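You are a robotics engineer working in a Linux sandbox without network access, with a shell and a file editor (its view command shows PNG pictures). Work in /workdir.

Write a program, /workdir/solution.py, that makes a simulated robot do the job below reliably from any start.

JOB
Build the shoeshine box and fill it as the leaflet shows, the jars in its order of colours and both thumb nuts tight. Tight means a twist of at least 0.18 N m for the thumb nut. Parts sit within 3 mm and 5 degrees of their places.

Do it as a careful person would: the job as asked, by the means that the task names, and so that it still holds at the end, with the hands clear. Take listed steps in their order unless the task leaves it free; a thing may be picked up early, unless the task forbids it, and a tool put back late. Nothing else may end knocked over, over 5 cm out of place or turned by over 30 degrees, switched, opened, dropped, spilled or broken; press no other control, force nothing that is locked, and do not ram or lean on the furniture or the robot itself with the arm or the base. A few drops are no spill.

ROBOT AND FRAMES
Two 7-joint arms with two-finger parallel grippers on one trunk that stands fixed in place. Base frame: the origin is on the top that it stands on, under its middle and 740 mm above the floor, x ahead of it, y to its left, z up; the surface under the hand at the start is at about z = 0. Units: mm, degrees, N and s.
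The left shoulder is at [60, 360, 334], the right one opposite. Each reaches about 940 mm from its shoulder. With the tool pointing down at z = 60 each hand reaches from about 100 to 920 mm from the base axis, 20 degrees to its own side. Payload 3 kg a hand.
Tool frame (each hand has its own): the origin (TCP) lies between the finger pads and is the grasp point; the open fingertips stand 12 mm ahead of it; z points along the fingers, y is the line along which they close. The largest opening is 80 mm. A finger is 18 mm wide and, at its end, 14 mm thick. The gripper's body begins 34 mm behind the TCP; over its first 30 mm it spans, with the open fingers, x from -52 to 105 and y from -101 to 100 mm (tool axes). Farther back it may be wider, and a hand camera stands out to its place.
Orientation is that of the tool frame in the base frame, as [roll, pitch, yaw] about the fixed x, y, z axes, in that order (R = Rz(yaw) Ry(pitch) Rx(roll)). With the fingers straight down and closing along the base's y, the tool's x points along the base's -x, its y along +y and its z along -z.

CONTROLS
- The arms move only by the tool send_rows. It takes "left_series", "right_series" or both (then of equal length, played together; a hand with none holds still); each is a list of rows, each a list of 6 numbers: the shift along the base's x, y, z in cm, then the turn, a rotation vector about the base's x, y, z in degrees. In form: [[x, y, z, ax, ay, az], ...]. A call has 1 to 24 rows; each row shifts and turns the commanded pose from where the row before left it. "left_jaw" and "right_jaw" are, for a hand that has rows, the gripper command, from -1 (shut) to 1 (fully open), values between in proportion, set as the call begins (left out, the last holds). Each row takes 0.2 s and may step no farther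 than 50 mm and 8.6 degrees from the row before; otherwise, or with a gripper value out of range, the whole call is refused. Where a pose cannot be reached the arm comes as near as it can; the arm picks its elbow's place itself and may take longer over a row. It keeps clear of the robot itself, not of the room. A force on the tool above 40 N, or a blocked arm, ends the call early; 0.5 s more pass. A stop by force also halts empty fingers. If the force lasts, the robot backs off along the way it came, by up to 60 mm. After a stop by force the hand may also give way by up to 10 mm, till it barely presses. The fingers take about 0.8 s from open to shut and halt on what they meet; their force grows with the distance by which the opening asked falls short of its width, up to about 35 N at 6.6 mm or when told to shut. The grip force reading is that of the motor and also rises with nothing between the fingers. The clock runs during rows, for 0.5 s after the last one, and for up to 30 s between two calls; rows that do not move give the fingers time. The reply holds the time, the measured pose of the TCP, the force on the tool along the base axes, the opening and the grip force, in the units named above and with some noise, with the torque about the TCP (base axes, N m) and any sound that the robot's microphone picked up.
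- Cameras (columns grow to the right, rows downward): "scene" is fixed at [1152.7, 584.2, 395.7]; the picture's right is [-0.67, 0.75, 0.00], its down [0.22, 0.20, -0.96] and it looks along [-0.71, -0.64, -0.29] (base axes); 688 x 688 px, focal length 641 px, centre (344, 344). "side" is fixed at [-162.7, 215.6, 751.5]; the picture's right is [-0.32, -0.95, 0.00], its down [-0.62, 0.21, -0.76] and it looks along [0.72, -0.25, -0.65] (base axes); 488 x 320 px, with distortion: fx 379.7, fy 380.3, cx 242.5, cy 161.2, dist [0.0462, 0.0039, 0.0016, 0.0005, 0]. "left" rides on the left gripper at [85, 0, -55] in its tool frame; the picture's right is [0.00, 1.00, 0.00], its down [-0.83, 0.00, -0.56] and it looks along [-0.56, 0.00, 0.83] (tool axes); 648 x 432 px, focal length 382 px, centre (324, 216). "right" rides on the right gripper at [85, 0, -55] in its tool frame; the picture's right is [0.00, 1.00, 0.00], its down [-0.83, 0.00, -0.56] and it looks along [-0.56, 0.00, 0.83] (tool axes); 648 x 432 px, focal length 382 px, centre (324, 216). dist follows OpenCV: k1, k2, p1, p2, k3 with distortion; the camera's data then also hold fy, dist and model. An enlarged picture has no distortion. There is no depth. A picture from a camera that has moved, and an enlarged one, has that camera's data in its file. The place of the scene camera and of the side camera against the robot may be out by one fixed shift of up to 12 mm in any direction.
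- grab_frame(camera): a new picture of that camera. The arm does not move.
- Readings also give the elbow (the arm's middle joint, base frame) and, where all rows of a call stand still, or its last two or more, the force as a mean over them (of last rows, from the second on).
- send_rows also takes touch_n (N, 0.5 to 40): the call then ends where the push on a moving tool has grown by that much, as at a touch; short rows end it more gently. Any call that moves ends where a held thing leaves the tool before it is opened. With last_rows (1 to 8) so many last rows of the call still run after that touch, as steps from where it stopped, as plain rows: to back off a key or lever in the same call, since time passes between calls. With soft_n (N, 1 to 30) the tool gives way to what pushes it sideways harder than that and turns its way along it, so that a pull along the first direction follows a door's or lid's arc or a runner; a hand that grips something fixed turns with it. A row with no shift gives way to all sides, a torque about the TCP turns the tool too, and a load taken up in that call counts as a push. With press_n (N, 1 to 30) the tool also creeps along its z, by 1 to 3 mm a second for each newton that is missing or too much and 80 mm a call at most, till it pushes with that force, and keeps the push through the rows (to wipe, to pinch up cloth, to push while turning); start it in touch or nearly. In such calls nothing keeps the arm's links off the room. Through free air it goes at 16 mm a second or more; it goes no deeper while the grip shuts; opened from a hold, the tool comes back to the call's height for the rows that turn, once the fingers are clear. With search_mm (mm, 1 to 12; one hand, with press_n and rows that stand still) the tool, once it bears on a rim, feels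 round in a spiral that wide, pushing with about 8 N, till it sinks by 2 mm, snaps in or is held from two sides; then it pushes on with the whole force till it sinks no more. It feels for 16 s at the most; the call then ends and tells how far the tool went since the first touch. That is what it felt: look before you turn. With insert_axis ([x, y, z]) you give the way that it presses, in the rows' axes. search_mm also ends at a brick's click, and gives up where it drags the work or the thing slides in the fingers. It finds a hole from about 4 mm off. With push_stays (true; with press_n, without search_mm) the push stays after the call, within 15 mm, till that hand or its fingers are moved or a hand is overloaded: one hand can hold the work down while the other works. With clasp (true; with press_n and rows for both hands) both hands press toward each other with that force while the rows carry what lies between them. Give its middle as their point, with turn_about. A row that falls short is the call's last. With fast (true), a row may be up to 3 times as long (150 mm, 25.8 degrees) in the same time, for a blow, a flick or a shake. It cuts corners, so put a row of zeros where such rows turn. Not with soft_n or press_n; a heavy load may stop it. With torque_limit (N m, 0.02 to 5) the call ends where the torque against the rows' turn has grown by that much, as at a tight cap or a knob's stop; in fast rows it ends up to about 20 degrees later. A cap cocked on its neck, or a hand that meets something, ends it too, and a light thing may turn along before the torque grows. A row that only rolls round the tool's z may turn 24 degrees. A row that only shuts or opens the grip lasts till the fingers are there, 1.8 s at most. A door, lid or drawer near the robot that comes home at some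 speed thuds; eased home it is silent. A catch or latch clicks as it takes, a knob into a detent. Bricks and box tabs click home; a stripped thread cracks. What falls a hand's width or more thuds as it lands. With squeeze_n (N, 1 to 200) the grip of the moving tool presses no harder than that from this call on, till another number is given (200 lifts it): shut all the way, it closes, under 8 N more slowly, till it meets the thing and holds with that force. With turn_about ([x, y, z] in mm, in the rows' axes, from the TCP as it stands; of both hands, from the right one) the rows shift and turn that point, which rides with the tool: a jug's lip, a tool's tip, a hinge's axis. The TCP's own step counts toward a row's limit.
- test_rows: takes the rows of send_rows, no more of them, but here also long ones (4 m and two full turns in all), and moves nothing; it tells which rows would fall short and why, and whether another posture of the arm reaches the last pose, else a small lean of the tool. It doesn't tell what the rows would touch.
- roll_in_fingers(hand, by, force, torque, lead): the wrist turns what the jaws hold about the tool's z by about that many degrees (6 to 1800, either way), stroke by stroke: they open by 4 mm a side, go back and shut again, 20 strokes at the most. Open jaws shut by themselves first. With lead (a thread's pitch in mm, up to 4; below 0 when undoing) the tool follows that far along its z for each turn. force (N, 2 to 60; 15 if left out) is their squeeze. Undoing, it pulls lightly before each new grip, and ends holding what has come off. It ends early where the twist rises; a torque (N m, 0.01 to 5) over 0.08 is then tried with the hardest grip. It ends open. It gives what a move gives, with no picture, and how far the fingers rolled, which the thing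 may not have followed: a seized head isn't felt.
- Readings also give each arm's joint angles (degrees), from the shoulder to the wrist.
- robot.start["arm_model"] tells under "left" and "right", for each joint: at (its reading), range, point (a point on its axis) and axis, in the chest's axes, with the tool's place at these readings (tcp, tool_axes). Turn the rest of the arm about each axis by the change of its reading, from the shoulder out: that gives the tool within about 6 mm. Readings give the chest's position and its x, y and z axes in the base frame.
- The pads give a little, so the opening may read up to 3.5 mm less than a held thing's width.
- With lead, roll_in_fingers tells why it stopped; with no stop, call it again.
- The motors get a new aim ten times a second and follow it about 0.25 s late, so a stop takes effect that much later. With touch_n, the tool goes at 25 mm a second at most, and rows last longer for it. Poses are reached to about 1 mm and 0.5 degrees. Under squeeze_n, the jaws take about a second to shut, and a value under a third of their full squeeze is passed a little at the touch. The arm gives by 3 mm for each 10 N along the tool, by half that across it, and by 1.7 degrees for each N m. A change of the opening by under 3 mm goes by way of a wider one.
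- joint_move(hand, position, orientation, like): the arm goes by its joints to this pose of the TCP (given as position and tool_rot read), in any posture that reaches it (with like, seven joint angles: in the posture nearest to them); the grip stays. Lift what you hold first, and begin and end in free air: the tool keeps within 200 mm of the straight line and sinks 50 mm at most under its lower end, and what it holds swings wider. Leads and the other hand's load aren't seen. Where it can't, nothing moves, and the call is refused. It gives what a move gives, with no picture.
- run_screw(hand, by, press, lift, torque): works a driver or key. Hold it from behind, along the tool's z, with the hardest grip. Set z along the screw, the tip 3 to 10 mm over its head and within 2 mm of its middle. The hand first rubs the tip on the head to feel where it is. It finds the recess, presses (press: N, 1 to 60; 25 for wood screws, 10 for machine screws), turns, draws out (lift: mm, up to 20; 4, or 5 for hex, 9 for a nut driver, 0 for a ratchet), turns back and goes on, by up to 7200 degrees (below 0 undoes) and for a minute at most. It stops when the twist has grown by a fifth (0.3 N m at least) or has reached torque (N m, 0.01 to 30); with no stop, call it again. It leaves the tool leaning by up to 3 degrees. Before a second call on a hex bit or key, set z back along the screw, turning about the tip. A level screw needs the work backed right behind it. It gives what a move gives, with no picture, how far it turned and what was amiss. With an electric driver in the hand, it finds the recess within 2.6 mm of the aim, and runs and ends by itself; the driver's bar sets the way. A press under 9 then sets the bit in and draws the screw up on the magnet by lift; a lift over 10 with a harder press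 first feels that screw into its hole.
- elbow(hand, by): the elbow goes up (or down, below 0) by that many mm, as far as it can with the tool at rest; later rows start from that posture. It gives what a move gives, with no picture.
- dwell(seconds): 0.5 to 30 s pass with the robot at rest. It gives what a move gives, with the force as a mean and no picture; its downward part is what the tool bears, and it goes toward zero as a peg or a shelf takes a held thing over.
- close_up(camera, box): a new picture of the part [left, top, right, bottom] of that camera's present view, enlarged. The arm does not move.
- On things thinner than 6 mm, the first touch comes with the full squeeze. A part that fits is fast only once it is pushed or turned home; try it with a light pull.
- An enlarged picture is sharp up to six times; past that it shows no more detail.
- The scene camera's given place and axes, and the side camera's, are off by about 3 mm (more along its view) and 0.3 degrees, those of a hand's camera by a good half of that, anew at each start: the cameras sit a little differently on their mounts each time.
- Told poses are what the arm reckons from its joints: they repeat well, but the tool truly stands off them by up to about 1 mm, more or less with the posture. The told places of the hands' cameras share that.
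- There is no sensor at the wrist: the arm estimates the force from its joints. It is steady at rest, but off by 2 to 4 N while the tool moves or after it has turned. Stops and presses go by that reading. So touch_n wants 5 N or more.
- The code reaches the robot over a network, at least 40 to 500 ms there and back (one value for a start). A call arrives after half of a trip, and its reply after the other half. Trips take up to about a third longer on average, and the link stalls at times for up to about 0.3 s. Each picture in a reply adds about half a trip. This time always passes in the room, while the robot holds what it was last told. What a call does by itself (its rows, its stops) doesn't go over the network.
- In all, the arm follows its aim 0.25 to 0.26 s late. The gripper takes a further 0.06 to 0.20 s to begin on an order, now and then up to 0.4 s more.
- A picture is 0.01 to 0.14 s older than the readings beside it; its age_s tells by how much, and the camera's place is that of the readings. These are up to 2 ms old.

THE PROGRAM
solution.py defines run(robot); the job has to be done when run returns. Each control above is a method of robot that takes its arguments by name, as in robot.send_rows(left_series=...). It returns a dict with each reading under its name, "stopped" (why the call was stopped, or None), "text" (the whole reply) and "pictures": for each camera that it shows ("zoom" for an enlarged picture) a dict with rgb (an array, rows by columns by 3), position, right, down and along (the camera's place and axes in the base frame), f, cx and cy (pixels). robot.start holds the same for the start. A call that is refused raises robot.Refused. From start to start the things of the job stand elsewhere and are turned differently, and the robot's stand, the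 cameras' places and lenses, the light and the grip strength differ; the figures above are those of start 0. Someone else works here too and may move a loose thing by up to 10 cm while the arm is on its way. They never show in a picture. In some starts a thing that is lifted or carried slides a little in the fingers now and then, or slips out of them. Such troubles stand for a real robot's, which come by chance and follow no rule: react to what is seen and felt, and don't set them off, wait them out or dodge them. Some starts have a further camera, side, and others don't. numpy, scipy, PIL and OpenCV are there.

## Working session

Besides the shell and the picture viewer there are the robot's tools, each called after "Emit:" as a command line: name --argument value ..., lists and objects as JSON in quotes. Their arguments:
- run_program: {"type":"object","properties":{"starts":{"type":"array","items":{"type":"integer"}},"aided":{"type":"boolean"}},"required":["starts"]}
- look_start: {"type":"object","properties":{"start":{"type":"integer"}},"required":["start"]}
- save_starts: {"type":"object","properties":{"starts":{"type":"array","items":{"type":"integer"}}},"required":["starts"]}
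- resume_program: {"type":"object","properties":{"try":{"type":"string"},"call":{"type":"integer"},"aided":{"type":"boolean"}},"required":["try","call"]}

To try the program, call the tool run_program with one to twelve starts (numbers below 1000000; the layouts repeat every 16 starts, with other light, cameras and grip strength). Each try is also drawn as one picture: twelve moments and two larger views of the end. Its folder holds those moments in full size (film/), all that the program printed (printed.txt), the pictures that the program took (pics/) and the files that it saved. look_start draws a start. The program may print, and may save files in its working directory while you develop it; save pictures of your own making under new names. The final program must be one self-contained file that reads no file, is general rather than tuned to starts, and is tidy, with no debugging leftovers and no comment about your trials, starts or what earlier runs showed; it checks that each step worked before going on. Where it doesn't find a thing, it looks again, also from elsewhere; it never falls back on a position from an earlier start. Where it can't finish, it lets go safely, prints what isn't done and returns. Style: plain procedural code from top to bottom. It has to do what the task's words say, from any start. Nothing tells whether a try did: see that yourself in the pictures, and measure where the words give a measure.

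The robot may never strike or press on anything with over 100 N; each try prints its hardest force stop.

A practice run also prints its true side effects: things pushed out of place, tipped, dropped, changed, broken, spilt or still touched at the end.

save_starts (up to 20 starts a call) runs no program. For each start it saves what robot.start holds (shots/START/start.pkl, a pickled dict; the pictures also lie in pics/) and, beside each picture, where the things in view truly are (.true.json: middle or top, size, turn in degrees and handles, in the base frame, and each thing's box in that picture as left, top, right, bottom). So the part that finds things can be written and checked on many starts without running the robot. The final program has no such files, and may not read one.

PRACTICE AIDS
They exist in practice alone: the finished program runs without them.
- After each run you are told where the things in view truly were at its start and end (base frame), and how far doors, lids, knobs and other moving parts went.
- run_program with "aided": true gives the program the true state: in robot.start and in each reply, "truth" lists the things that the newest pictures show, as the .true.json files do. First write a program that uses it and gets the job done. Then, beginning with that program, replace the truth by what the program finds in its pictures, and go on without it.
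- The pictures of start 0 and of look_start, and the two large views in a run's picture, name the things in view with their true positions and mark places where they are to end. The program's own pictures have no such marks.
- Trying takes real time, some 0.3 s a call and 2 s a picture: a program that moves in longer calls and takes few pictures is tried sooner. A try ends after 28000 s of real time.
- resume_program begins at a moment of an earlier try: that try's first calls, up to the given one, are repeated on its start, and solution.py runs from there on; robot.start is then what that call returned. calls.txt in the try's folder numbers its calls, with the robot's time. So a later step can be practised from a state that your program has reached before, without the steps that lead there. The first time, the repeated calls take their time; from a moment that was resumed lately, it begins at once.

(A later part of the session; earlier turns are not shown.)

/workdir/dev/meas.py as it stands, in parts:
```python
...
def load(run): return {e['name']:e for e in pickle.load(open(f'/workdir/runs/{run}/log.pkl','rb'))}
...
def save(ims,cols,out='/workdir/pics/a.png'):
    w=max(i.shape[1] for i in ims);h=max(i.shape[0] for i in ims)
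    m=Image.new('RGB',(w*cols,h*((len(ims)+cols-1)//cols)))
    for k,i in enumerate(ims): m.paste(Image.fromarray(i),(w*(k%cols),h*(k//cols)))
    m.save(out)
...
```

Emit:
run_program --starts '[0,1,2,3,4,6,8,10,12,13]'

```text
start 0: the program ran to its end; ended at 14 s after 15 calls; force stops 0; side effects: none; picture: runs/008_start0/film.png
truly, at the start (base frame, mm): shine box frame middle [500.0, -93.0, 81.0], turned 90.0 degrees; side panel middle [500.0, -403.0, 34.0], turned 90.0 degrees; end panel middle [412.0, -403.0, 70.0], turned 90.0 degrees; dauber middle [369.0, 276.0, 61.0], turned -91.0 degrees; side panel middle [456.0, -403.0, 34.0], turned 90.0 degrees; end panel middle [368.0, -403.0, 70.0], turned 90.0 degrees; dauber middle [370.0, 331.0, 61.0], turned -91.0 degrees; jar holder middle [621.0, 217.0, 17.0], turned 89.0 degrees; brush holder middle [535.0, 219.0, 17.0], turned 89.0 degrees; black shoe cream jar middle [452.0, 220.0, 33.0], turned -91.0 degrees; red shoe cream jar middle [453.0, 305.0, 33.0], turned -91.0 degrees; blue shoe cream jar middle [450.0, 135.0, 33.0], turned -91.0 degrees; buffing brush middle [368.0, 161.0, 29.0], turned 89.0 degrees; top bar middle [560.0, -403.0, 23.0], turned 90.0 degrees; footrest middle [637.0, -448.0, 28.0], turned 90.0 degrees; thumb nut middle [637.0, -341.0, 16.0], turned -90.0 degrees
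truly, at the end (base frame, mm): shine box frame middle [500.0, -93.0, 81.0], turned 90.0 degrees; side panel middle [500.0, -403.0, 34.0], turned 90.0 degrees; end panel middle [412.0, -403.0, 70.0], turned 90.0 degrees; dauber middle [369.0, 276.0, 61.0], turned -91.0 degrees; side panel middle [456.0, -403.0, 34.0], turned 90.0 degrees; end panel middle [368.0, -403.0, 70.0], turned 90.0 degrees; dauber middle [370.0, 331.0, 61.0], turned -91.0 degrees; jar holder middle [621.0, 217.0, 17.0], turned 89.0 degrees; brush holder middle [535.0, 219.0, 17.0], turned 89.0 degrees; black shoe cream jar middle [452.0, 220.0, 33.0], turned -91.0 degrees; red shoe cream jar middle [453.0, 305.0, 33.0], turned -91.0 degrees; blue shoe cream jar middle [450.0, 135.0, 33.0], turned -91.0 degrees; buffing brush middle [368.0, 161.0, 29.0], turned 89.0 degrees; top bar middle [560.0, -403.0, 23.0], turned 90.0 degrees; footrest middle [637.0, -448.0, 28.0], turned 90.0 degrees; thumb nut middle [637.0, -341.0, 16.0], turned -90.0 degrees
[True, True]

start 1: the program ran to its end; ended at 14 s after 15 calls; force stops 0; side effects: none; picture: runs/008_start1/film.png
truly, at the start (base frame, mm): shine box frame middle [480.0, -88.0, 81.0], turned 89.0 degrees; side panel middle [500.0, -403.0, 34.0], turned 90.0 degrees; end panel middle [412.0, -403.0, 70.0], turned 90.0 degrees; dauber middle [361.0, 272.0, 61.0], turned -88.0 degrees; side panel middle [456.0, -403.0, 34.0], turned 90.0 degrees; end panel middle [368.0, -403.0, 70.0], turned 90.0 degrees; dauber middle [359.0, 327.0, 61.0], turned -88.0 degrees; jar holder middle [615.0, 226.0, 17.0], turned 92.0 degrees; brush holder middle [529.0, 223.0, 17.0], turned 92.0 degrees; black shoe cream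 jar middle [446.0, 220.0, 33.0], turned -88.0 degrees; red shoe cream jar middle [443.0, 305.0, 33.0], turned -88.0 degrees; blue shoe cream jar middle [449.0, 135.0, 33.0], turned -88.0 degrees; buffing brush middle [365.0, 158.0, 29.0], turned 92.0 degrees; top bar middle [560.0, -403.0, 23.0], turned 90.0 degrees; footrest middle [637.0, -448.0, 28.0], turned 90.0 degrees; thumb nut middle [637.0, -341.0, 16.0], turned -90.0 degrees
truly, at the end (base frame, mm): shine box frame middle [480.0, -88.0, 81.0], turned 89.0 degrees; side panel middle [500.0, -403.0, 34.0], turned 90.0 degrees; end panel middle [412.0, -403.0, 70.0], turned 90.0 degrees; dauber middle [361.0, 272.0, 61.0], turned -88.0 degrees; side panel middle [456.0, -403.0, 34.0], turned 90.0 degrees; end panel middle [368.0, -403.0, 70.0], turned 90.0 degrees; dauber middle [359.0, 327.0, 61.0], turned -88.0 degrees; jar holder middle [615.0, 226.0, 17.0], turned 92.0 degrees; brush holder middle [529.0, 223.0, 17.0], turned 92.0 degrees; black shoe cream jar middle [446.0, 220.0, 33.0], turned -88.0 degrees; red shoe cream jar middle [443.0, 305.0, 33.0], turned -88.0 degrees; blue shoe cream jar middle [449.0, 135.0, 33.0], turned -88.0 degrees; buffing brush middle [365.0, 158.0, 29.0], turned 92.0 degrees; top bar middle [560.0, -403.0, 23.0], turned 90.0 degrees; footrest middle [637.0, -448.0, 28.0], turned 90.0 degrees; thumb nut middle [637.0, -341.0, 16.0], turned -90.0 degrees
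[True, True]

start 2: the program ran to its end; ended at 13 s after 15 calls; force stops 0; side effects: none; picture: runs/008_start2/film.png
truly, at the start (base frame, mm): shine box frame middle [500.0, -93.0, 81.0], turned 90.0 degrees; side panel middle [500.0, -403.0, 34.0], turned 90.0 degrees; end panel middle [412.0, -403.0, 70.0], turned 90.0 degrees; dauber middle [389.0, 262.0, 61.0], turned -86.0 degrees; side panel middle [456.0, -403.0, 34.0], turned 90.0 degrees; end panel middle [368.0, -403.0, 70.0], turned 90.0 degrees; dauber middle [385.0, 316.0, 61.0], turned -86.0 degrees; jar holder middle [644.0, 225.0, 17.0], turned 94.0 degrees; brush holder middle [559.0, 219.0, 17.0], turned 94.0 degrees; black shoe cream jar middle [476.0, 213.0, 33.0], turned -86.0 degrees; red shoe cream jar middle [470.0, 298.0, 33.0], turned -86.0 degrees; blue shoe cream jar middle [482.0, 128.0, 33.0], turned -86.0 degrees; buffing brush middle [397.0, 147.0, 29.0], turned 94.0 degrees; top bar middle [560.0, -403.0, 23.0], turned 90.0 degrees; footrest middle [637.0, -448.0, 28.0], turned 90.0 degrees; thumb nut middle [637.0, -341.0, 16.0], turned -90.0 degrees
truly, at the end (base frame, mm): shine box frame middle [500.0, -93.0, 81.0], turned 90.0 degrees; side panel middle [500.0, -403.0, 34.0], turned 90.0 degrees; end panel middle [412.0, -403.0, 70.0], turned 90.0 degrees; dauber middle [389.0, 262.0, 61.0], turned -86.0 degrees; side panel middle [456.0, -403.0, 34.0], turned 90.0 degrees; end panel middle [368.0, -403.0, 70.0], turned 90.0 degrees; dauber middle [385.0, 316.0, 61.0], turned -86.0 degrees; jar holder middle [644.0, 225.0, 17.0], turned 94.0 degrees; brush holder middle [559.0, 219.0, 17.0], turned 94.0 degrees; black shoe cream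 jar middle [476.0, 213.0, 33.0], turned -86.0 degrees; red shoe cream jar middle [470.0, 298.0, 33.0], turned -86.0 degrees; blue shoe cream jar middle [482.0, 128.0, 33.0], turned -86.0 degrees; buffing brush middle [397.0, 147.0, 29.0], turned 94.0 degrees; top bar middle [560.0, -403.0, 23.0], turned 90.0 degrees; footrest middle [637.0, -448.0, 28.0], turned 90.0 degrees; thumb nut middle [637.0, -341.0, 16.0], turned -90.0 degrees
[True, True]

start 3: the program ran to its end; ended at 19 s after 15 calls; force stops 0; side effects: none; picture: runs/008_start3/film.png
truly, at the start (base frame, mm): shine box frame middle [474.0, -86.0, 81.0], turned 85.0 degrees; side panel middle [500.0, -403.0, 34.0], turned 90.0 degrees; end panel middle [412.0, -403.0, 70.0], turned 90.0 degrees; dauber middle [385.0, 272.0, 61.0], turned -90.0 degrees; side panel middle [456.0, -403.0, 34.0], turned 90.0 degrees; end panel middle [368.0, -403.0, 70.0], turned 90.0 degrees; dauber middle [385.0, 327.0, 61.0], turned -90.0 degrees; jar holder middle [637.0, 217.0, 17.0], turned 90.0 degrees; brush holder middle [551.0, 217.0, 17.0], turned 90.0 degrees; black shoe cream jar middle [468.0, 217.0, 33.0], turned -90.0 degrees; red shoe cream jar middle [468.0, 302.0, 33.0], turned -90.0 degrees; blue shoe cream jar middle [468.0, 132.0, 33.0], turned -90.0 degrees; buffing brush middle [385.0, 157.0, 29.0], turned 90.0 degrees; top bar middle [560.0, -403.0, 23.0], turned 90.0 degrees; footrest middle [637.0, -448.0, 28.0], turned 90.0 degrees; thumb nut middle [637.0, -341.0, 16.0], turned -90.0 degrees
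truly, at the end (base frame, mm): shine box frame middle [474.0, -86.0, 81.0], turned 85.0 degrees; side panel middle [500.0, -403.0, 34.0], turned 90.0 degrees; end panel middle [412.0, -403.0, 70.0], turned 90.0 degrees; dauber middle [385.0, 272.0, 61.0], turned -90.0 degrees; side panel middle [456.0, -403.0, 34.0], turned 90.0 degrees; end panel middle [368.0, -403.0, 70.0], turned 90.0 degrees; dauber middle [385.0, 327.0, 61.0], turned -90.0 degrees; jar holder middle [637.0, 217.0, 17.0], turned 90.0 degrees; brush holder middle [551.0, 217.0, 17.0], turned 90.0 degrees; black shoe cream jar middle [468.0, 217.0, 33.0], turned -90.0 degrees; red shoe cream jar middle [468.0, 302.0, 33.0], turned -90.0 degrees; blue shoe cream jar middle [468.0, 132.0, 33.0], turned -90.0 degrees; buffing brush middle [385.0, 157.0, 29.0], turned 90.0 degrees; top bar middle [560.0, -403.0, 23.0], turned 90.0 degrees; footrest middle [637.0, -448.0, 28.0], turned 90.0 degrees; thumb nut middle [637.0, -341.0, 16.0], turned -90.0 degrees
[True, True]

start 4: the program ran to its end; ended at 13 s after 15 calls; force stops 0; side effects: none; picture: runs/008_start4/film.png
truly, at the start (base frame, mm): shine box frame middle [478.0, -88.0, 81.0], turned 90.0 degrees; side panel middle [500.0, -403.0, 34.0], turned 90.0 degrees; end panel middle [412.0, -403.0, 70.0], turned 90.0 degrees; dauber middle [385.0, 272.0, 61.0], turned -90.0 degrees; side panel middle [456.0, -403.0, 34.0], turned 90.0 degrees; end panel middle [368.0, -403.0, 70.0], turned 90.0 degrees; dauber middle [385.0, 327.0, 61.0], turned -90.0 degrees; jar holder middle [637.0, 217.0, 17.0], turned 90.0 degrees; brush holder middle [551.0, 217.0, 17.0], turned 90.0 degrees; black shoe cream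 jar middle [468.0, 217.0, 33.0], turned -90.0 degrees; red shoe cream jar middle [468.0, 302.0, 33.0], turned -90.0 degrees; blue shoe cream jar middle [468.0, 132.0, 33.0], turned -90.0 degrees; buffing brush middle [385.0, 157.0, 29.0], turned 90.0 degrees; top bar middle [560.0, -403.0, 23.0], turned 90.0 degrees; footrest middle [637.0, -448.0, 28.0], turned 90.0 degrees; thumb nut middle [637.0, -341.0, 16.0], turned -90.0 degrees
truly, at the end (base frame, mm): shine box frame middle [478.0, -88.0, 81.0], turned 90.0 degrees; side panel middle [500.0, -403.0, 34.0], turned 90.0 degrees; end panel middle [412.0, -403.0, 70.0], turned 90.0 degrees; dauber middle [385.0, 272.0, 61.0], turned -90.0 degrees; side panel middle [456.0, -403.0, 34.0], turned 90.0 degrees; end panel middle [368.0, -403.0, 70.0], turned 90.0 degrees; dauber middle [385.0, 327.0, 61.0], turned -90.0 degrees; jar holder middle [637.0, 217.0, 17.0], turned 90.0 degrees; brush holder middle [551.0, 217.0, 17.0], turned 90.0 degrees; black shoe cream jar middle [468.0, 217.0, 33.0], turned -90.0 degrees; red shoe cream jar middle [468.0, 302.0, 33.0], turned -90.0 degrees; blue shoe cream jar middle [468.0, 132.0, 33.0], turned -90.0 degrees; buffing brush middle [385.0, 157.0, 29.0], turned 90.0 degrees; top bar middle [560.0, -403.0, 23.0], turned 90.0 degrees; footrest middle [637.0, -448.0, 28.0], turned 90.0 degrees; thumb nut middle [637.0, -341.0, 16.0], turned -90.0 degrees
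[True, True]

start 6: the program ran to its end; ended at 17 s after 15 calls; force stops 0; side effects: none; picture: runs/008_start6/film.png
truly, at the start (base frame, mm): shine box frame middle [500.0, -93.0, 81.0], turned 90.0 degrees; side panel middle [500.0, -403.0, 34.0], turned 90.0 degrees; end panel middle [412.0, -403.0, 70.0], turned 90.0 degrees; dauber middle [379.0, 270.0, 61.0], turned -91.0 degrees; side panel middle [456.0, -403.0, 34.0], turned 90.0 degrees; end panel middle [368.0, -403.0, 70.0], turned 90.0 degrees; dauber middle [380.0, 325.0, 61.0], turned -91.0 degrees; jar holder middle [631.0, 212.0, 17.0], turned 89.0 degrees; brush holder middle [545.0, 213.0, 17.0], turned 89.0 degrees; black shoe cream jar middle [462.0, 214.0, 33.0], turned -91.0 degrees; red shoe cream jar middle [463.0, 299.0, 33.0], turned -91.0 degrees; blue shoe cream jar middle [461.0, 129.0, 33.0], turned -91.0 degrees; buffing brush middle [378.0, 155.0, 29.0], turned 89.0 degrees; top bar middle [560.0, -403.0, 23.0], turned 90.0 degrees; footrest middle [637.0, -448.0, 28.0], turned 90.0 degrees; thumb nut middle [637.0, -341.0, 16.0], turned -90.0 degrees
truly, at the end (base frame, mm): shine box frame middle [500.0, -93.0, 81.0], turned 90.0 degrees; side panel middle [500.0, -403.0, 34.0], turned 90.0 degrees; end panel middle [412.0, -403.0, 70.0], turned 90.0 degrees; dauber middle [379.0, 270.0, 61.0], turned -91.0 degrees; side panel middle [456.0, -403.0, 34.0], turned 90.0 degrees; end panel middle [368.0, -403.0, 70.0], turned 90.0 degrees; dauber middle [380.0, 325.0, 61.0], turned -91.0 degrees; jar holder middle [631.0, 212.0, 17.0], turned 89.0 degrees; brush holder middle [545.0, 213.0, 17.0], turned 89.0 degrees; black shoe cream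 jar middle [462.0, 214.0, 33.0], turned -91.0 degrees; red shoe cream jar middle [463.0, 299.0, 33.0], turned -91.0 degrees; blue shoe cream jar middle [461.0, 129.0, 33.0], turned -91.0 degrees; buffing brush middle [378.0, 155.0, 29.0], turned 89.0 degrees; top bar middle [560.0, -403.0, 23.0], turned 90.0 degrees; footrest middle [637.0, -448.0, 28.0], turned 90.0 degrees; thumb nut middle [637.0, -341.0, 16.0], turned -90.0 degrees
[True, True]

start 8: the program ran to its end; ended at 13 s after 15 calls; force stops 0; side effects: none; picture: runs/008_start8/film.png
truly, at the start (base frame, mm): shine box frame middle [492.0, -89.0, 81.0], turned 88.0 degrees; side panel middle [498.0, -452.0, 34.0], turned 89.0 degrees; end panel middle [410.0, -450.0, 70.0], turned 89.0 degrees; dauber middle [384.0, 275.0, 61.0], turned -91.0 degrees; side panel middle [454.0, -451.0, 34.0], turned 89.0 degrees; end panel middle [366.0, -449.0, 70.0], turned 89.0 degrees; dauber middle [385.0, 330.0, 61.0], turned -91.0 degrees; jar holder middle [635.0, 215.0, 17.0], turned 89.0 degrees; brush holder middle [549.0, 217.0, 17.0], turned 89.0 degrees; black shoe cream jar middle [466.0, 219.0, 33.0], turned -91.0 degrees; red shoe cream jar middle [467.0, 304.0, 33.0], turned -91.0 degrees; blue shoe cream jar middle [464.0, 134.0, 33.0], turned -91.0 degrees; buffing brush middle [381.0, 160.0, 29.0], turned 89.0 degrees; top bar middle [558.0, -453.0, 23.0], turned 89.0 degrees; footrest middle [634.0, -499.0, 28.0], turned 89.0 degrees; thumb nut middle [636.0, -392.0, 16.0], turned -91.0 degrees
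truly, at the end (base frame, mm): shine box frame middle [492.0, -89.0, 81.0], turned 88.0 degrees; side panel middle [498.0, -452.0, 34.0], turned 89.0 degrees; end panel middle [410.0, -450.0, 70.0], turned 89.0 degrees; dauber middle [384.0, 275.0, 61.0], turned -91.0 degrees; side panel middle [454.0, -451.0, 34.0], turned 89.0 degrees; end panel middle [366.0, -449.0, 70.0], turned 89.0 degrees; dauber middle [385.0, 330.0, 61.0], turned -91.0 degrees; jar holder middle [635.0, 215.0, 17.0], turned 89.0 degrees; brush holder middle [549.0, 217.0, 17.0], turned 89.0 degrees; black shoe cream jar middle [466.0, 219.0, 33.0], turned -91.0 degrees; red shoe cream jar middle [467.0, 304.0, 33.0], turned -91.0 degrees; blue shoe cream jar middle [464.0, 134.0, 33.0], turned -91.0 degrees; buffing brush middle [381.0, 160.0, 29.0], turned 89.0 degrees; top bar middle [558.0, -453.0, 23.0], turned 89.0 degrees; footrest middle [634.0, -499.0, 28.0], turned 89.0 degrees; thumb nut middle [636.0, -392.0, 16.0], turned -91.0 degrees
[True, True]

start 10: the program ran to its end; ended at 18 s after 15 calls; force stops 0; side effects: none; picture: runs/008_start10/film.png
truly, at the start (base frame, mm): shine box frame middle [489.0, -89.0, 81.0], turned 90.0 degrees; side panel middle [500.0, -403.0, 34.0], turned 90.0 degrees; end panel middle [412.0, -403.0, 70.0], turned 90.0 degrees; dauber middle [383.0, 270.0, 61.0], turned -92.0 degrees; side panel middle [456.0, -403.0, 34.0], turned 90.0 degrees; end panel middle [368.0, -403.0, 70.0], turned 90.0 degrees; dauber middle [385.0, 325.0, 61.0], turned -92.0 degrees; jar holder middle [633.0, 206.0, 17.0], turned 88.0 degrees; brush holder middle [547.0, 209.0, 17.0], turned 88.0 degrees; black shoe cream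 jar middle [464.0, 212.0, 33.0], turned -92.0 degrees; red shoe cream jar middle [467.0, 297.0, 33.0], turned -92.0 degrees; blue shoe cream jar middle [461.0, 127.0, 33.0], turned -92.0 degrees; buffing brush middle [379.0, 155.0, 29.0], turned 88.0 degrees; top bar middle [560.0, -403.0, 23.0], turned 90.0 degrees; footrest middle [637.0, -448.0, 28.0], turned 90.0 degrees; thumb nut middle [637.0, -341.0, 16.0], turned -90.0 degrees
truly, at the end (base frame, mm): shine box frame middle [489.0, -89.0, 81.0], turned 90.0 degrees; side panel middle [500.0, -403.0, 34.0], turned 90.0 degrees; end panel middle [412.0, -403.0, 70.0], turned 90.0 degrees; dauber middle [383.0, 270.0, 61.0], turned -92.0 degrees; side panel middle [456.0, -403.0, 34.0], turned 90.0 degrees; end panel middle [368.0, -403.0, 70.0], turned 90.0 degrees; dauber middle [385.0, 325.0, 61.0], turned -92.0 degrees; jar holder middle [633.0, 206.0, 17.0], turned 88.0 degrees; brush holder middle [547.0, 209.0, 17.0], turned 88.0 degrees; black shoe cream jar middle [464.0, 212.0, 33.0], turned -92.0 degrees; red shoe cream jar middle [467.0, 297.0, 33.0], turned -92.0 degrees; blue shoe cream jar middle [461.0, 127.0, 33.0], turned -92.0 degrees; buffing brush middle [379.0, 155.0, 29.0], turned 88.0 degrees; top bar middle [560.0, -403.0, 23.0], turned 90.0 degrees; footrest middle [637.0, -448.0, 28.0], turned 90.0 degrees; thumb nut middle [637.0, -341.0, 16.0], turned -90.0 degrees
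[True, True]

start 12: the program ran to its end; ended at 15 s after 15 calls; force stops 0; side effects: none; picture: runs/008_start12/film.png
truly, at the start (base frame, mm): shine box frame middle [500.0, -93.0, 81.0], turned 90.0 degrees; side panel middle [500.0, -403.0, 34.0], turned 90.0 degrees; end panel middle [412.0, -403.0, 70.0], turned 90.0 degrees; dauber middle [384.0, 263.0, 61.0], turned -86.0 degrees; side panel middle [456.0, -403.0, 34.0], turned 90.0 degrees; end panel middle [368.0, -403.0, 70.0], turned 90.0 degrees; dauber middle [379.0, 318.0, 61.0], turned -86.0 degrees; jar holder middle [639.0, 226.0, 17.0], turned 94.0 degrees; brush holder middle [553.0, 220.0, 17.0], turned 94.0 degrees; black shoe cream jar middle [470.0, 214.0, 33.0], turned -86.0 degrees; red shoe cream jar middle [464.0, 299.0, 33.0], turned -86.0 degrees; blue shoe cream jar middle [477.0, 129.0, 33.0], turned -86.0 degrees; buffing brush middle [392.0, 148.0, 29.0], turned 94.0 degrees; top bar middle [560.0, -403.0, 23.0], turned 90.0 degrees; footrest middle [637.0, -448.0, 28.0], turned 90.0 degrees; thumb nut middle [637.0, -341.0, 16.0], turned -90.0 degrees
truly, at the end (base frame, mm): shine box frame middle [500.0, -93.0, 81.0], turned 90.0 degrees; side panel middle [500.0, -403.0, 34.0], turned 90.0 degrees; end panel middle [412.0, -403.0, 70.0], turned 90.0 degrees; dauber middle [384.0, 263.0, 61.0], turned -86.0 degrees; side panel middle [456.0, -403.0, 34.0], turned 90.0 degrees; end panel middle [368.0, -403.0, 70.0], turned 90.0 degrees; dauber middle [379.0, 318.0, 61.0], turned -86.0 degrees; jar holder middle [639.0, 226.0, 17.0], turned 94.0 degrees; brush holder middle [553.0, 220.0, 17.0], turned 94.0 degrees; black shoe cream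 jar middle [470.0, 214.0, 33.0], turned -86.0 degrees; red shoe cream jar middle [464.0, 299.0, 33.0], turned -86.0 degrees; blue shoe cream jar middle [477.0, 129.0, 33.0], turned -86.0 degrees; buffing brush middle [392.0, 148.0, 29.0], turned 94.0 degrees; top bar middle [560.0, -403.0, 23.0], turned 90.0 degrees; footrest middle [637.0, -448.0, 28.0], turned 90.0 degrees; thumb nut middle [637.0, -341.0, 16.0], turned -90.0 degrees
[False, True]

start 13: the program ran to its end; ended at 20 s after 15 calls; force stops 0; side effects: none; picture: runs/008_start13/film.png
truly, at the start (base frame, mm): shine box frame middle [500.0, -93.0, 81.0], turned 90.0 degrees; side panel middle [500.0, -403.0, 34.0], turned 90.0 degrees; end panel middle [412.0, -403.0, 70.0], turned 90.0 degrees; dauber middle [388.0, 277.0, 61.0], turned -94.0 degrees; side panel middle [456.0, -403.0, 34.0], turned 90.0 degrees; end panel middle [368.0, -403.0, 70.0], turned 90.0 degrees; dauber middle [391.0, 331.0, 61.0], turned -94.0 degrees; jar holder middle [636.0, 206.0, 17.0], turned 86.0 degrees; brush holder middle [550.0, 211.0, 17.0], turned 86.0 degrees; black shoe cream jar middle [467.0, 217.0, 33.0], turned -94.0 degrees; red shoe cream jar middle [473.0, 301.0, 33.0], turned -94.0 degrees; blue shoe cream jar middle [462.0, 132.0, 33.0], turned -94.0 degrees; buffing brush middle [381.0, 162.0, 29.0], turned 87.0 degrees; top bar middle [560.0, -403.0, 23.0], turned 90.0 degrees; footrest middle [637.0, -448.0, 28.0], turned 90.0 degrees; thumb nut middle [637.0, -341.0, 16.0], turned -90.0 degrees
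truly, at the end (base frame, mm): shine box frame middle [500.0, -93.0, 81.0], turned 90.0 degrees; side panel middle [500.0, -403.0, 34.0], turned 90.0 degrees; end panel middle [412.0, -403.0, 70.0], turned 90.0 degrees; dauber middle [388.0, 277.0, 61.0], turned -94.0 degrees; side panel middle [456.0, -403.0, 34.0], turned 90.0 degrees; end panel middle [368.0, -403.0, 70.0], turned 90.0 degrees; dauber middle [391.0, 331.0, 61.0], turned -94.0 degrees; jar holder middle [636.0, 206.0, 17.0], turned 86.0 degrees; brush holder middle [550.0, 211.0, 17.0], turned 86.0 degrees; black shoe cream jar middle [467.0, 217.0, 33.0], turned -94.0 degrees; red shoe cream jar middle [473.0, 301.0, 33.0], turned -94.0 degrees; blue shoe cream jar middle [462.0, 132.0, 33.0], turned -94.0 degrees; buffing brush middle [381.0, 162.0, 29.0], turned 87.0 degrees; top bar middle [560.0, -403.0, 23.0], turned 90.0 degrees; footrest middle [637.0, -448.0, 28.0], turned 90.0 degrees; thumb nut middle [637.0, -341.0, 16.0], turned -90.0 degrees
[True, True]
```

```bash
cd /workdir/dev; python3 -c "
from meas import *
ims=[]
for s in (0,4,12):
    V=pickle.load(open(f'../runs/008_start{s}/survey.pkl','rb'))['views']
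    ims+=[cv2.resize(V[k]['image'],None,fx=.75,fy=.75,interpolation=cv2.INTER_AREA) for k in ('L','R','P')]
save(ims,3)"
```

```text
(no output)
```

View /workdir/pics/a.png

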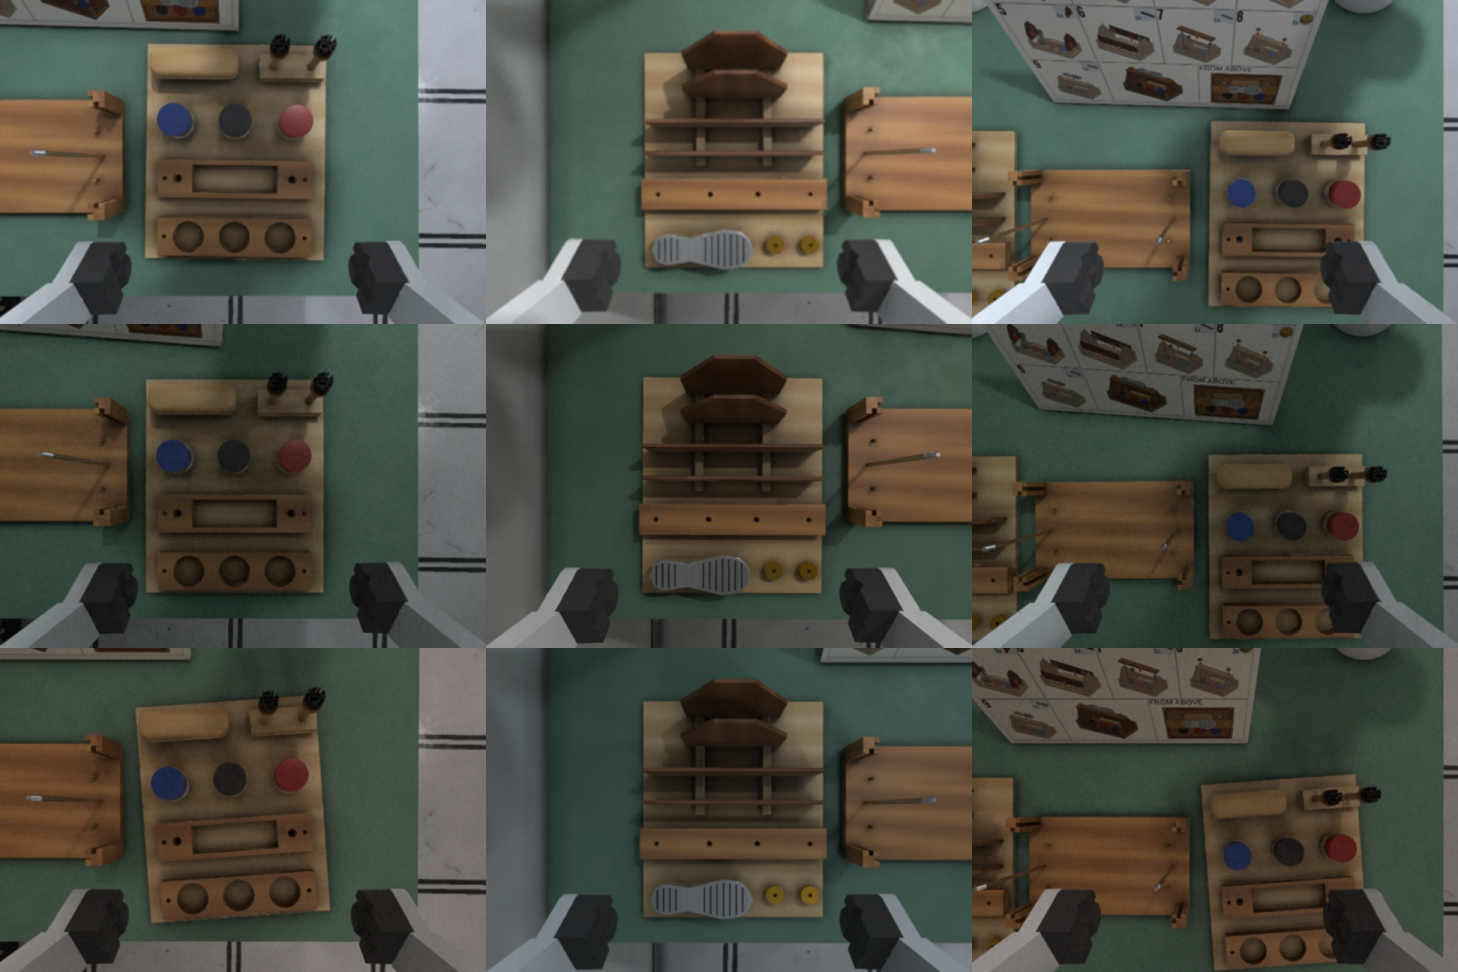

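```bash
cd /workdir; ls; ls dev; cat dev/p1_shapes.py dev/p1b_param.py
```

```text
dev
leaf.py
mont.py
pics
runs
shots
solution.py
start0
summ.py
cal1.py
cal2.py
calib.py
dbg.py
e1.py
e2.py
e3.py
e4.py
e5.py
lib0.py
meas.py
p1_shapes.py
p1b_param.py
p2_fit.py
p4_move.py
"""Builds the shoeshine box and fills it as its leaflet shows.

Every part is found and measured by fitting a wire model of it to the edges in
the cameras' pictures. Poses are 4 x 4 matrices; units are mm, degrees and N.
"""
import cv2
import numpy as np
from scipy.spatial import ConvexHull
from scipy.spatial.transform import Rotation

HANDS = ("left", "right")


# ---------------------------------------------------------------- poses

def shift(x=0.0, y=0.0, z=0.0):
    pose = np.eye(4)
    pose[:3, 3] = x, y, z
    return pose


def turn(x=0.0, y=0.0, z=0.0):
    pose = np.eye(4)
    pose[:3, :3] = Rotation.from_rotvec([x, y, z], degrees=True).as_matrix()
    return pose


def inverse(pose):
    return np.linalg.inv(pose)


def carry(pose, points):
    return np.asarray(points, float) @ pose[:3, :3].T + pose[:3, 3]


def nudged(pose, step, pivot):
    """The pose after a shift step[:3] and a turn step[3:] about the pivot."""
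    return shift(*(pivot + step[:3])) @ turn(*step[3:]) @ shift(*-pivot) @ pose


def difference(start, end):
    """The shift and the rotation vector that lead from one pose to another."""
    spin = Rotation.from_matrix(end[:3, :3] @ start[:3, :3].T).as_rotvec(degrees=True)
    return np.concatenate([end[:3, 3] - start[:3, 3], spin])


def length(vector):
    return np.linalg.norm(vector, axis=-1)


def heading(pose):
    return np.degrees(np.arctan2(pose[1, 0], pose[0, 0]))


def lean(pose):
    return np.degrees(np.arccos(np.clip(pose[2, 2], -1, 1)))


# ---------------------------------------------------------------- wire models
# A piece is (lines, tubes, solids): straight edges, upright cylinders whose
# outline depends on the view, and the corners of convex bodies that hide things.

def loop(outline, z):
    corners = [(x, y, z) for x, y in outline]
    return list(zip(corners, corners[1:] + corners[:1])), [], []


def circle(x, y, radius, sides=32):
    angles = np.arange(sides) * 2 * np.pi / sides
    return [(x + radius * np.cos(a), y + radius * np.sin(a)) for a in angles]


def rectangle(x0, x1, y0, y1):
    return [(x0, y0), (x1, y0), (x1, y1), (x0, y1)]


def bulk(outline, z0, z1):
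    return [], [], [[(x, y, z) for x, y in outline for z in (z0, z1)]]


def prism(outline, z0, z1):
    uprights = [((x, y, z0), (x, y, z1)) for x, y in outline]
    return loop(outline, z0)[0] + loop(outline, z1)[0] + uprights, [], bulk(outline, z0, z1)[2]


def tube(x, y, radius, z0, z1):
    return [], [(x, y, radius, z0, z1)], bulk(circle(x, y, radius, 20), z0, z1)[2]


def stood_up(piece):
    lines, _, solids = piece
    return list(carry(turn(x=90), lines)), [], [carry(turn(x=90), s) for s in solids]


def model(pieces):
    """Joins pieces and samples their edges."""
    points, tangents, spans = [np.zeros((0, 3))], [np.zeros((0, 3))], [np.zeros(0)]
    for start, end in np.array([line for piece in pieces for line in piece[0]], float):
        size = length(end - start)
        count = int(size / 0.83) + 1
        points.append(start + np.outer((np.arange(count) + 0.5) / count, end - start))
        tangents.append(np.tile((end - start) / size, (count, 1)))
        spans.append(np.full(count, size / count))
    solids = [np.array(solid, float) for piece in pieces for solid in piece[2]]
    return {"points": np.vstack(points), "tangents": np.vstack(tangents), "spans": np.concatenate(spans),
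            "tubes": [t for piece in pieces for t in piece[1]],
            "solids": [np.unique(ConvexHull(s).equations.round(4), axis=0) for s in solids],
            "corners": np.vstack(solids)}


D=dict(fx=140,fy=86,fz=12,fe=11.2,pz=68,pw=22,pb=15,s0=7.55,s1=14.35,rodx=112,rodr=3,dowx=104,dowy=36,dowr=3,dowz=18,thz=145,
 hx=114,hy=28,hhx=104,hhr=3.25,jx=68,jr=23.3,dx=85,dr=6.25,bx=63.5,by=21,
 jarr=22.7,lidr=22.5,jarz=47.4,lab0=8.6,lab1=27,stem=6,colr=12.3,col0=77,col1=86,
 brx=62.5,bry=20,brz=29,brc=14,brz0=20,
 ex=70.5,ez=122,et=22.5,es=59.5,th=2.85,sx=123.8,sz=50,tx=136,ty=22,thx=112,thr=3.3,tfx=35,tfr=4,
 nr=13.45,nz0=5,nh=3,nb=7,rib=0.3,ribw=1.25,ribz=32,ftz=31.25,ftz0=23.2,
 gx=8.7,gz0=-5.5,gz1=10.05,gp=9.5,gw=14.3,gd=8.07,gxb=-8.7,gzb=-5.5,gh=15.86,gky=25.1,gkz=-22,gkx=10.5,gp0=9.5,gw0=14.47,gdb=8.07)
def frame_model():
    g=D
    pieces=[prism(rectangle(-g['fx'],g['fx'],-g['fy'],g['fy']),0,g['fe'])]
    w,b,s0,s1=g['pw'],g['pb'],g['s0'],g['s1']
    for sx in (-1,1):
        pieces+=[tube(sx*g['rodx'],0,g['rodr'],12,160),loop(circle(sx*g['rodx'],0,g['rodr']),g['thz'])]
        for sy in (-1,1):
            pieces.append(tube(sx*g['dowx'],sy*g['dowy'],g['dowr'],12,20))
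            def at(o): return [(sx*(g['fx']-a),sy*(g['fy']-c)) for a,c in o]
            o=[(0,0),(w,0),(w,s0),(b,s0),(b,s1),(w,s1),(w,w),(s1,w),(s1,b),(s0,b),(s0,w),(0,w)]
            pieces.append((prism(at(o),g['fz'],g['pz'])[0],[],[]))
            for r in [(0,w,0,s0),(0,s0,0,w),(0,b,0,b),(s1,w,s1,w)]: pieces.append(bulk(at(rectangle(*r)),g['fz'],g['pz']))
    return model(pieces)
def holder_model(cut):
    g=D
    return model([prism(rectangle(-g['hx'],g['hx'],-g['hy'],g['hy']),0,16)]+[loop(o,16) for o in cut+[circle(s*g['hhx'],0,g['hhr']) for s in(-1,1)]])
def rounded(hx,hy,r):
    return [(np.sign(x)*(hx-r)+x,np.sign(y)*(hy-r)+y) for x,y in [(r*np.cos(a),r*np.sin(a)) for q in range(4) for a in np.radians(q*90+np.linspace(.01,89.99,7))]]
def footrest_model():
    g=D
    half=[(-72,0),(-66,15),(-57,20),(-48,21),(-18,16.2),(30,27.7),(54,24),(66,13.5)]
    o=half+[(72,0)]+[(x,-y) for x,y in half[:0:-1]]
    ribs=[(-62.6,14),(-54,17),(-45.3,17),(-36.6,15.5),(3.6,17.7),(12.6,19.8),(21.6,22),(30.6,23.8),(39.6,22.7),(48.6,21.3),(57.6,17.3)]
    p=[loop(o,g['ftz']),loop(o,g['ftz0']),bulk([q for q in o if q[0]<=-18],g['ftz0'],g['ftz']),bulk([q for q in o if q[0]>=-18],g['ftz0'],g['ftz'])]
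    p+=[loop(rectangle(x+g['rib']-g['ribw'],x+g['rib']+g['ribw'],-y,y),g['ribz']) for x,y in ribs]
    for s in (-1,1): p+=[tube(35*s,0,8,12,24),tube(35*s,0,4,0,12)]
    return model(p)
def hand_model(opening):
    g=D
    p=[bulk(rectangle(-21,21,-101,101),-100,-34),bulk(rectangle(-53,-29,-18,18),-80,-43),bulk(circle(0,0,50,12),-300,-100)]
    for s in (-1,1):
        def at(*pts): return [(x,s*(opening/2+y),z) for x,y,z in pts]
        x=g['gx']
        lines=[at((x,g['gp0'],g['gz0']),(x,g['gp'],10)),at((x,g['gw0'],g['gz0']),(x,g['gw'],10)),at((x,1,g['gz1']),(x,9,g['gz1'])),
          at((x,g['gd'],g['gz0']),(-8,g['gdb'],g['gz0'])),at((g['gxb'],1,g['gzb']),(g['gxb'],8,g['gzb'])),at((x,g['gh'],g['gz0']),(g['gkx'],g['gky'],g['gkz']))]
        solids=[at(*[(a,y,z) for a in(-8.7,8.7) for y in (0,14.4) for z in (-5.5,11.5)]),
                at(*[(a*w,y,z) for a in(-1,1) for w,y,z in[(8.7,8.1,-5.5),(8.7,15.8,-5.5),(10.5,18,-22),(10.5,25,-22),(10.5,18,-34),(10.5,25,-34)]])]
        p.append((lines,[],solids))
    return model(p)
def make(k):
    g=D
    if k=='frame': return frame_model()
    if k=='jar holder': return holder_model([circle(s*g['jx'],0,g['jr']) for s in(-1,0,1)])
    if k=='brush holder': return holder_model([circle(s*g['dx'],0,g['dr']) for s in(-1,1)]+[rectangle(-g['bx'],g['bx'],-g['by'],g['by'])])
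    if k=='jar': return model([tube(0,0,g['jarr'],0,32),tube(0,0,g['lidr'],33,g['jarz']),loop(circle(0,0,g['lidr'],48),g['jarz']),loop(circle(0,0,g['jarr'],48),g['lab0']),loop(circle(0,0,g['jarr'],48),g['lab1'])])
    if k=='dauber': return model([tube(0,0,g['stem'],20,g['col0']),tube(0,0,g['colr'],g['col0'],g['col1']),loop(circle(0,0,g['colr']),g['col0']),loop(circle(0,0,g['colr']),g['col1']),bulk(circle(0,0,11.5,12),85,103)])
    if k=='brush': return model([loop(rounded(g['brx'],g['bry'],g['brc']),g['brz']),bulk(rounded(60,18,14),19,34)])
    if k=='end panel': return model([stood_up(prism([(-g['ex'],0),(g['ex'],0),(g['ex'],g['es']),(g['et'],g['ez']),(-g['et'],g['ez']),(-g['ex'],g['es'])],-g['th'],g['th']))])
    if k=='side panel': return model([prism(rectangle(-g['sx'],g['sx'],-g['th'],g['th']),0,g['sz'])])
    if k=='top bar': return model([prism(rectangle(-g['tx'],g['tx'],-g['ty'],g['ty']),0,12)]+[loop(circle(s*x,0,r),12) for s in(-1,1) for x,r in[(g['thx'],g['thr']),(g['tfx'],g['tfr'])]])
    if k=='nut': return model([prism(circle(0,0,g['nr'],12),g['nz0'],14),loop(circle(0,0,g['nh']),14),tube(0,0,g['nb'],0,g['nz0'])])
    if k=='footrest': return footrest_model()
MODELS={k:make(k) for k in ['frame','jar holder','brush holder','jar','dauber','brush','end panel','side panel','top bar','nut','footrest']}
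```

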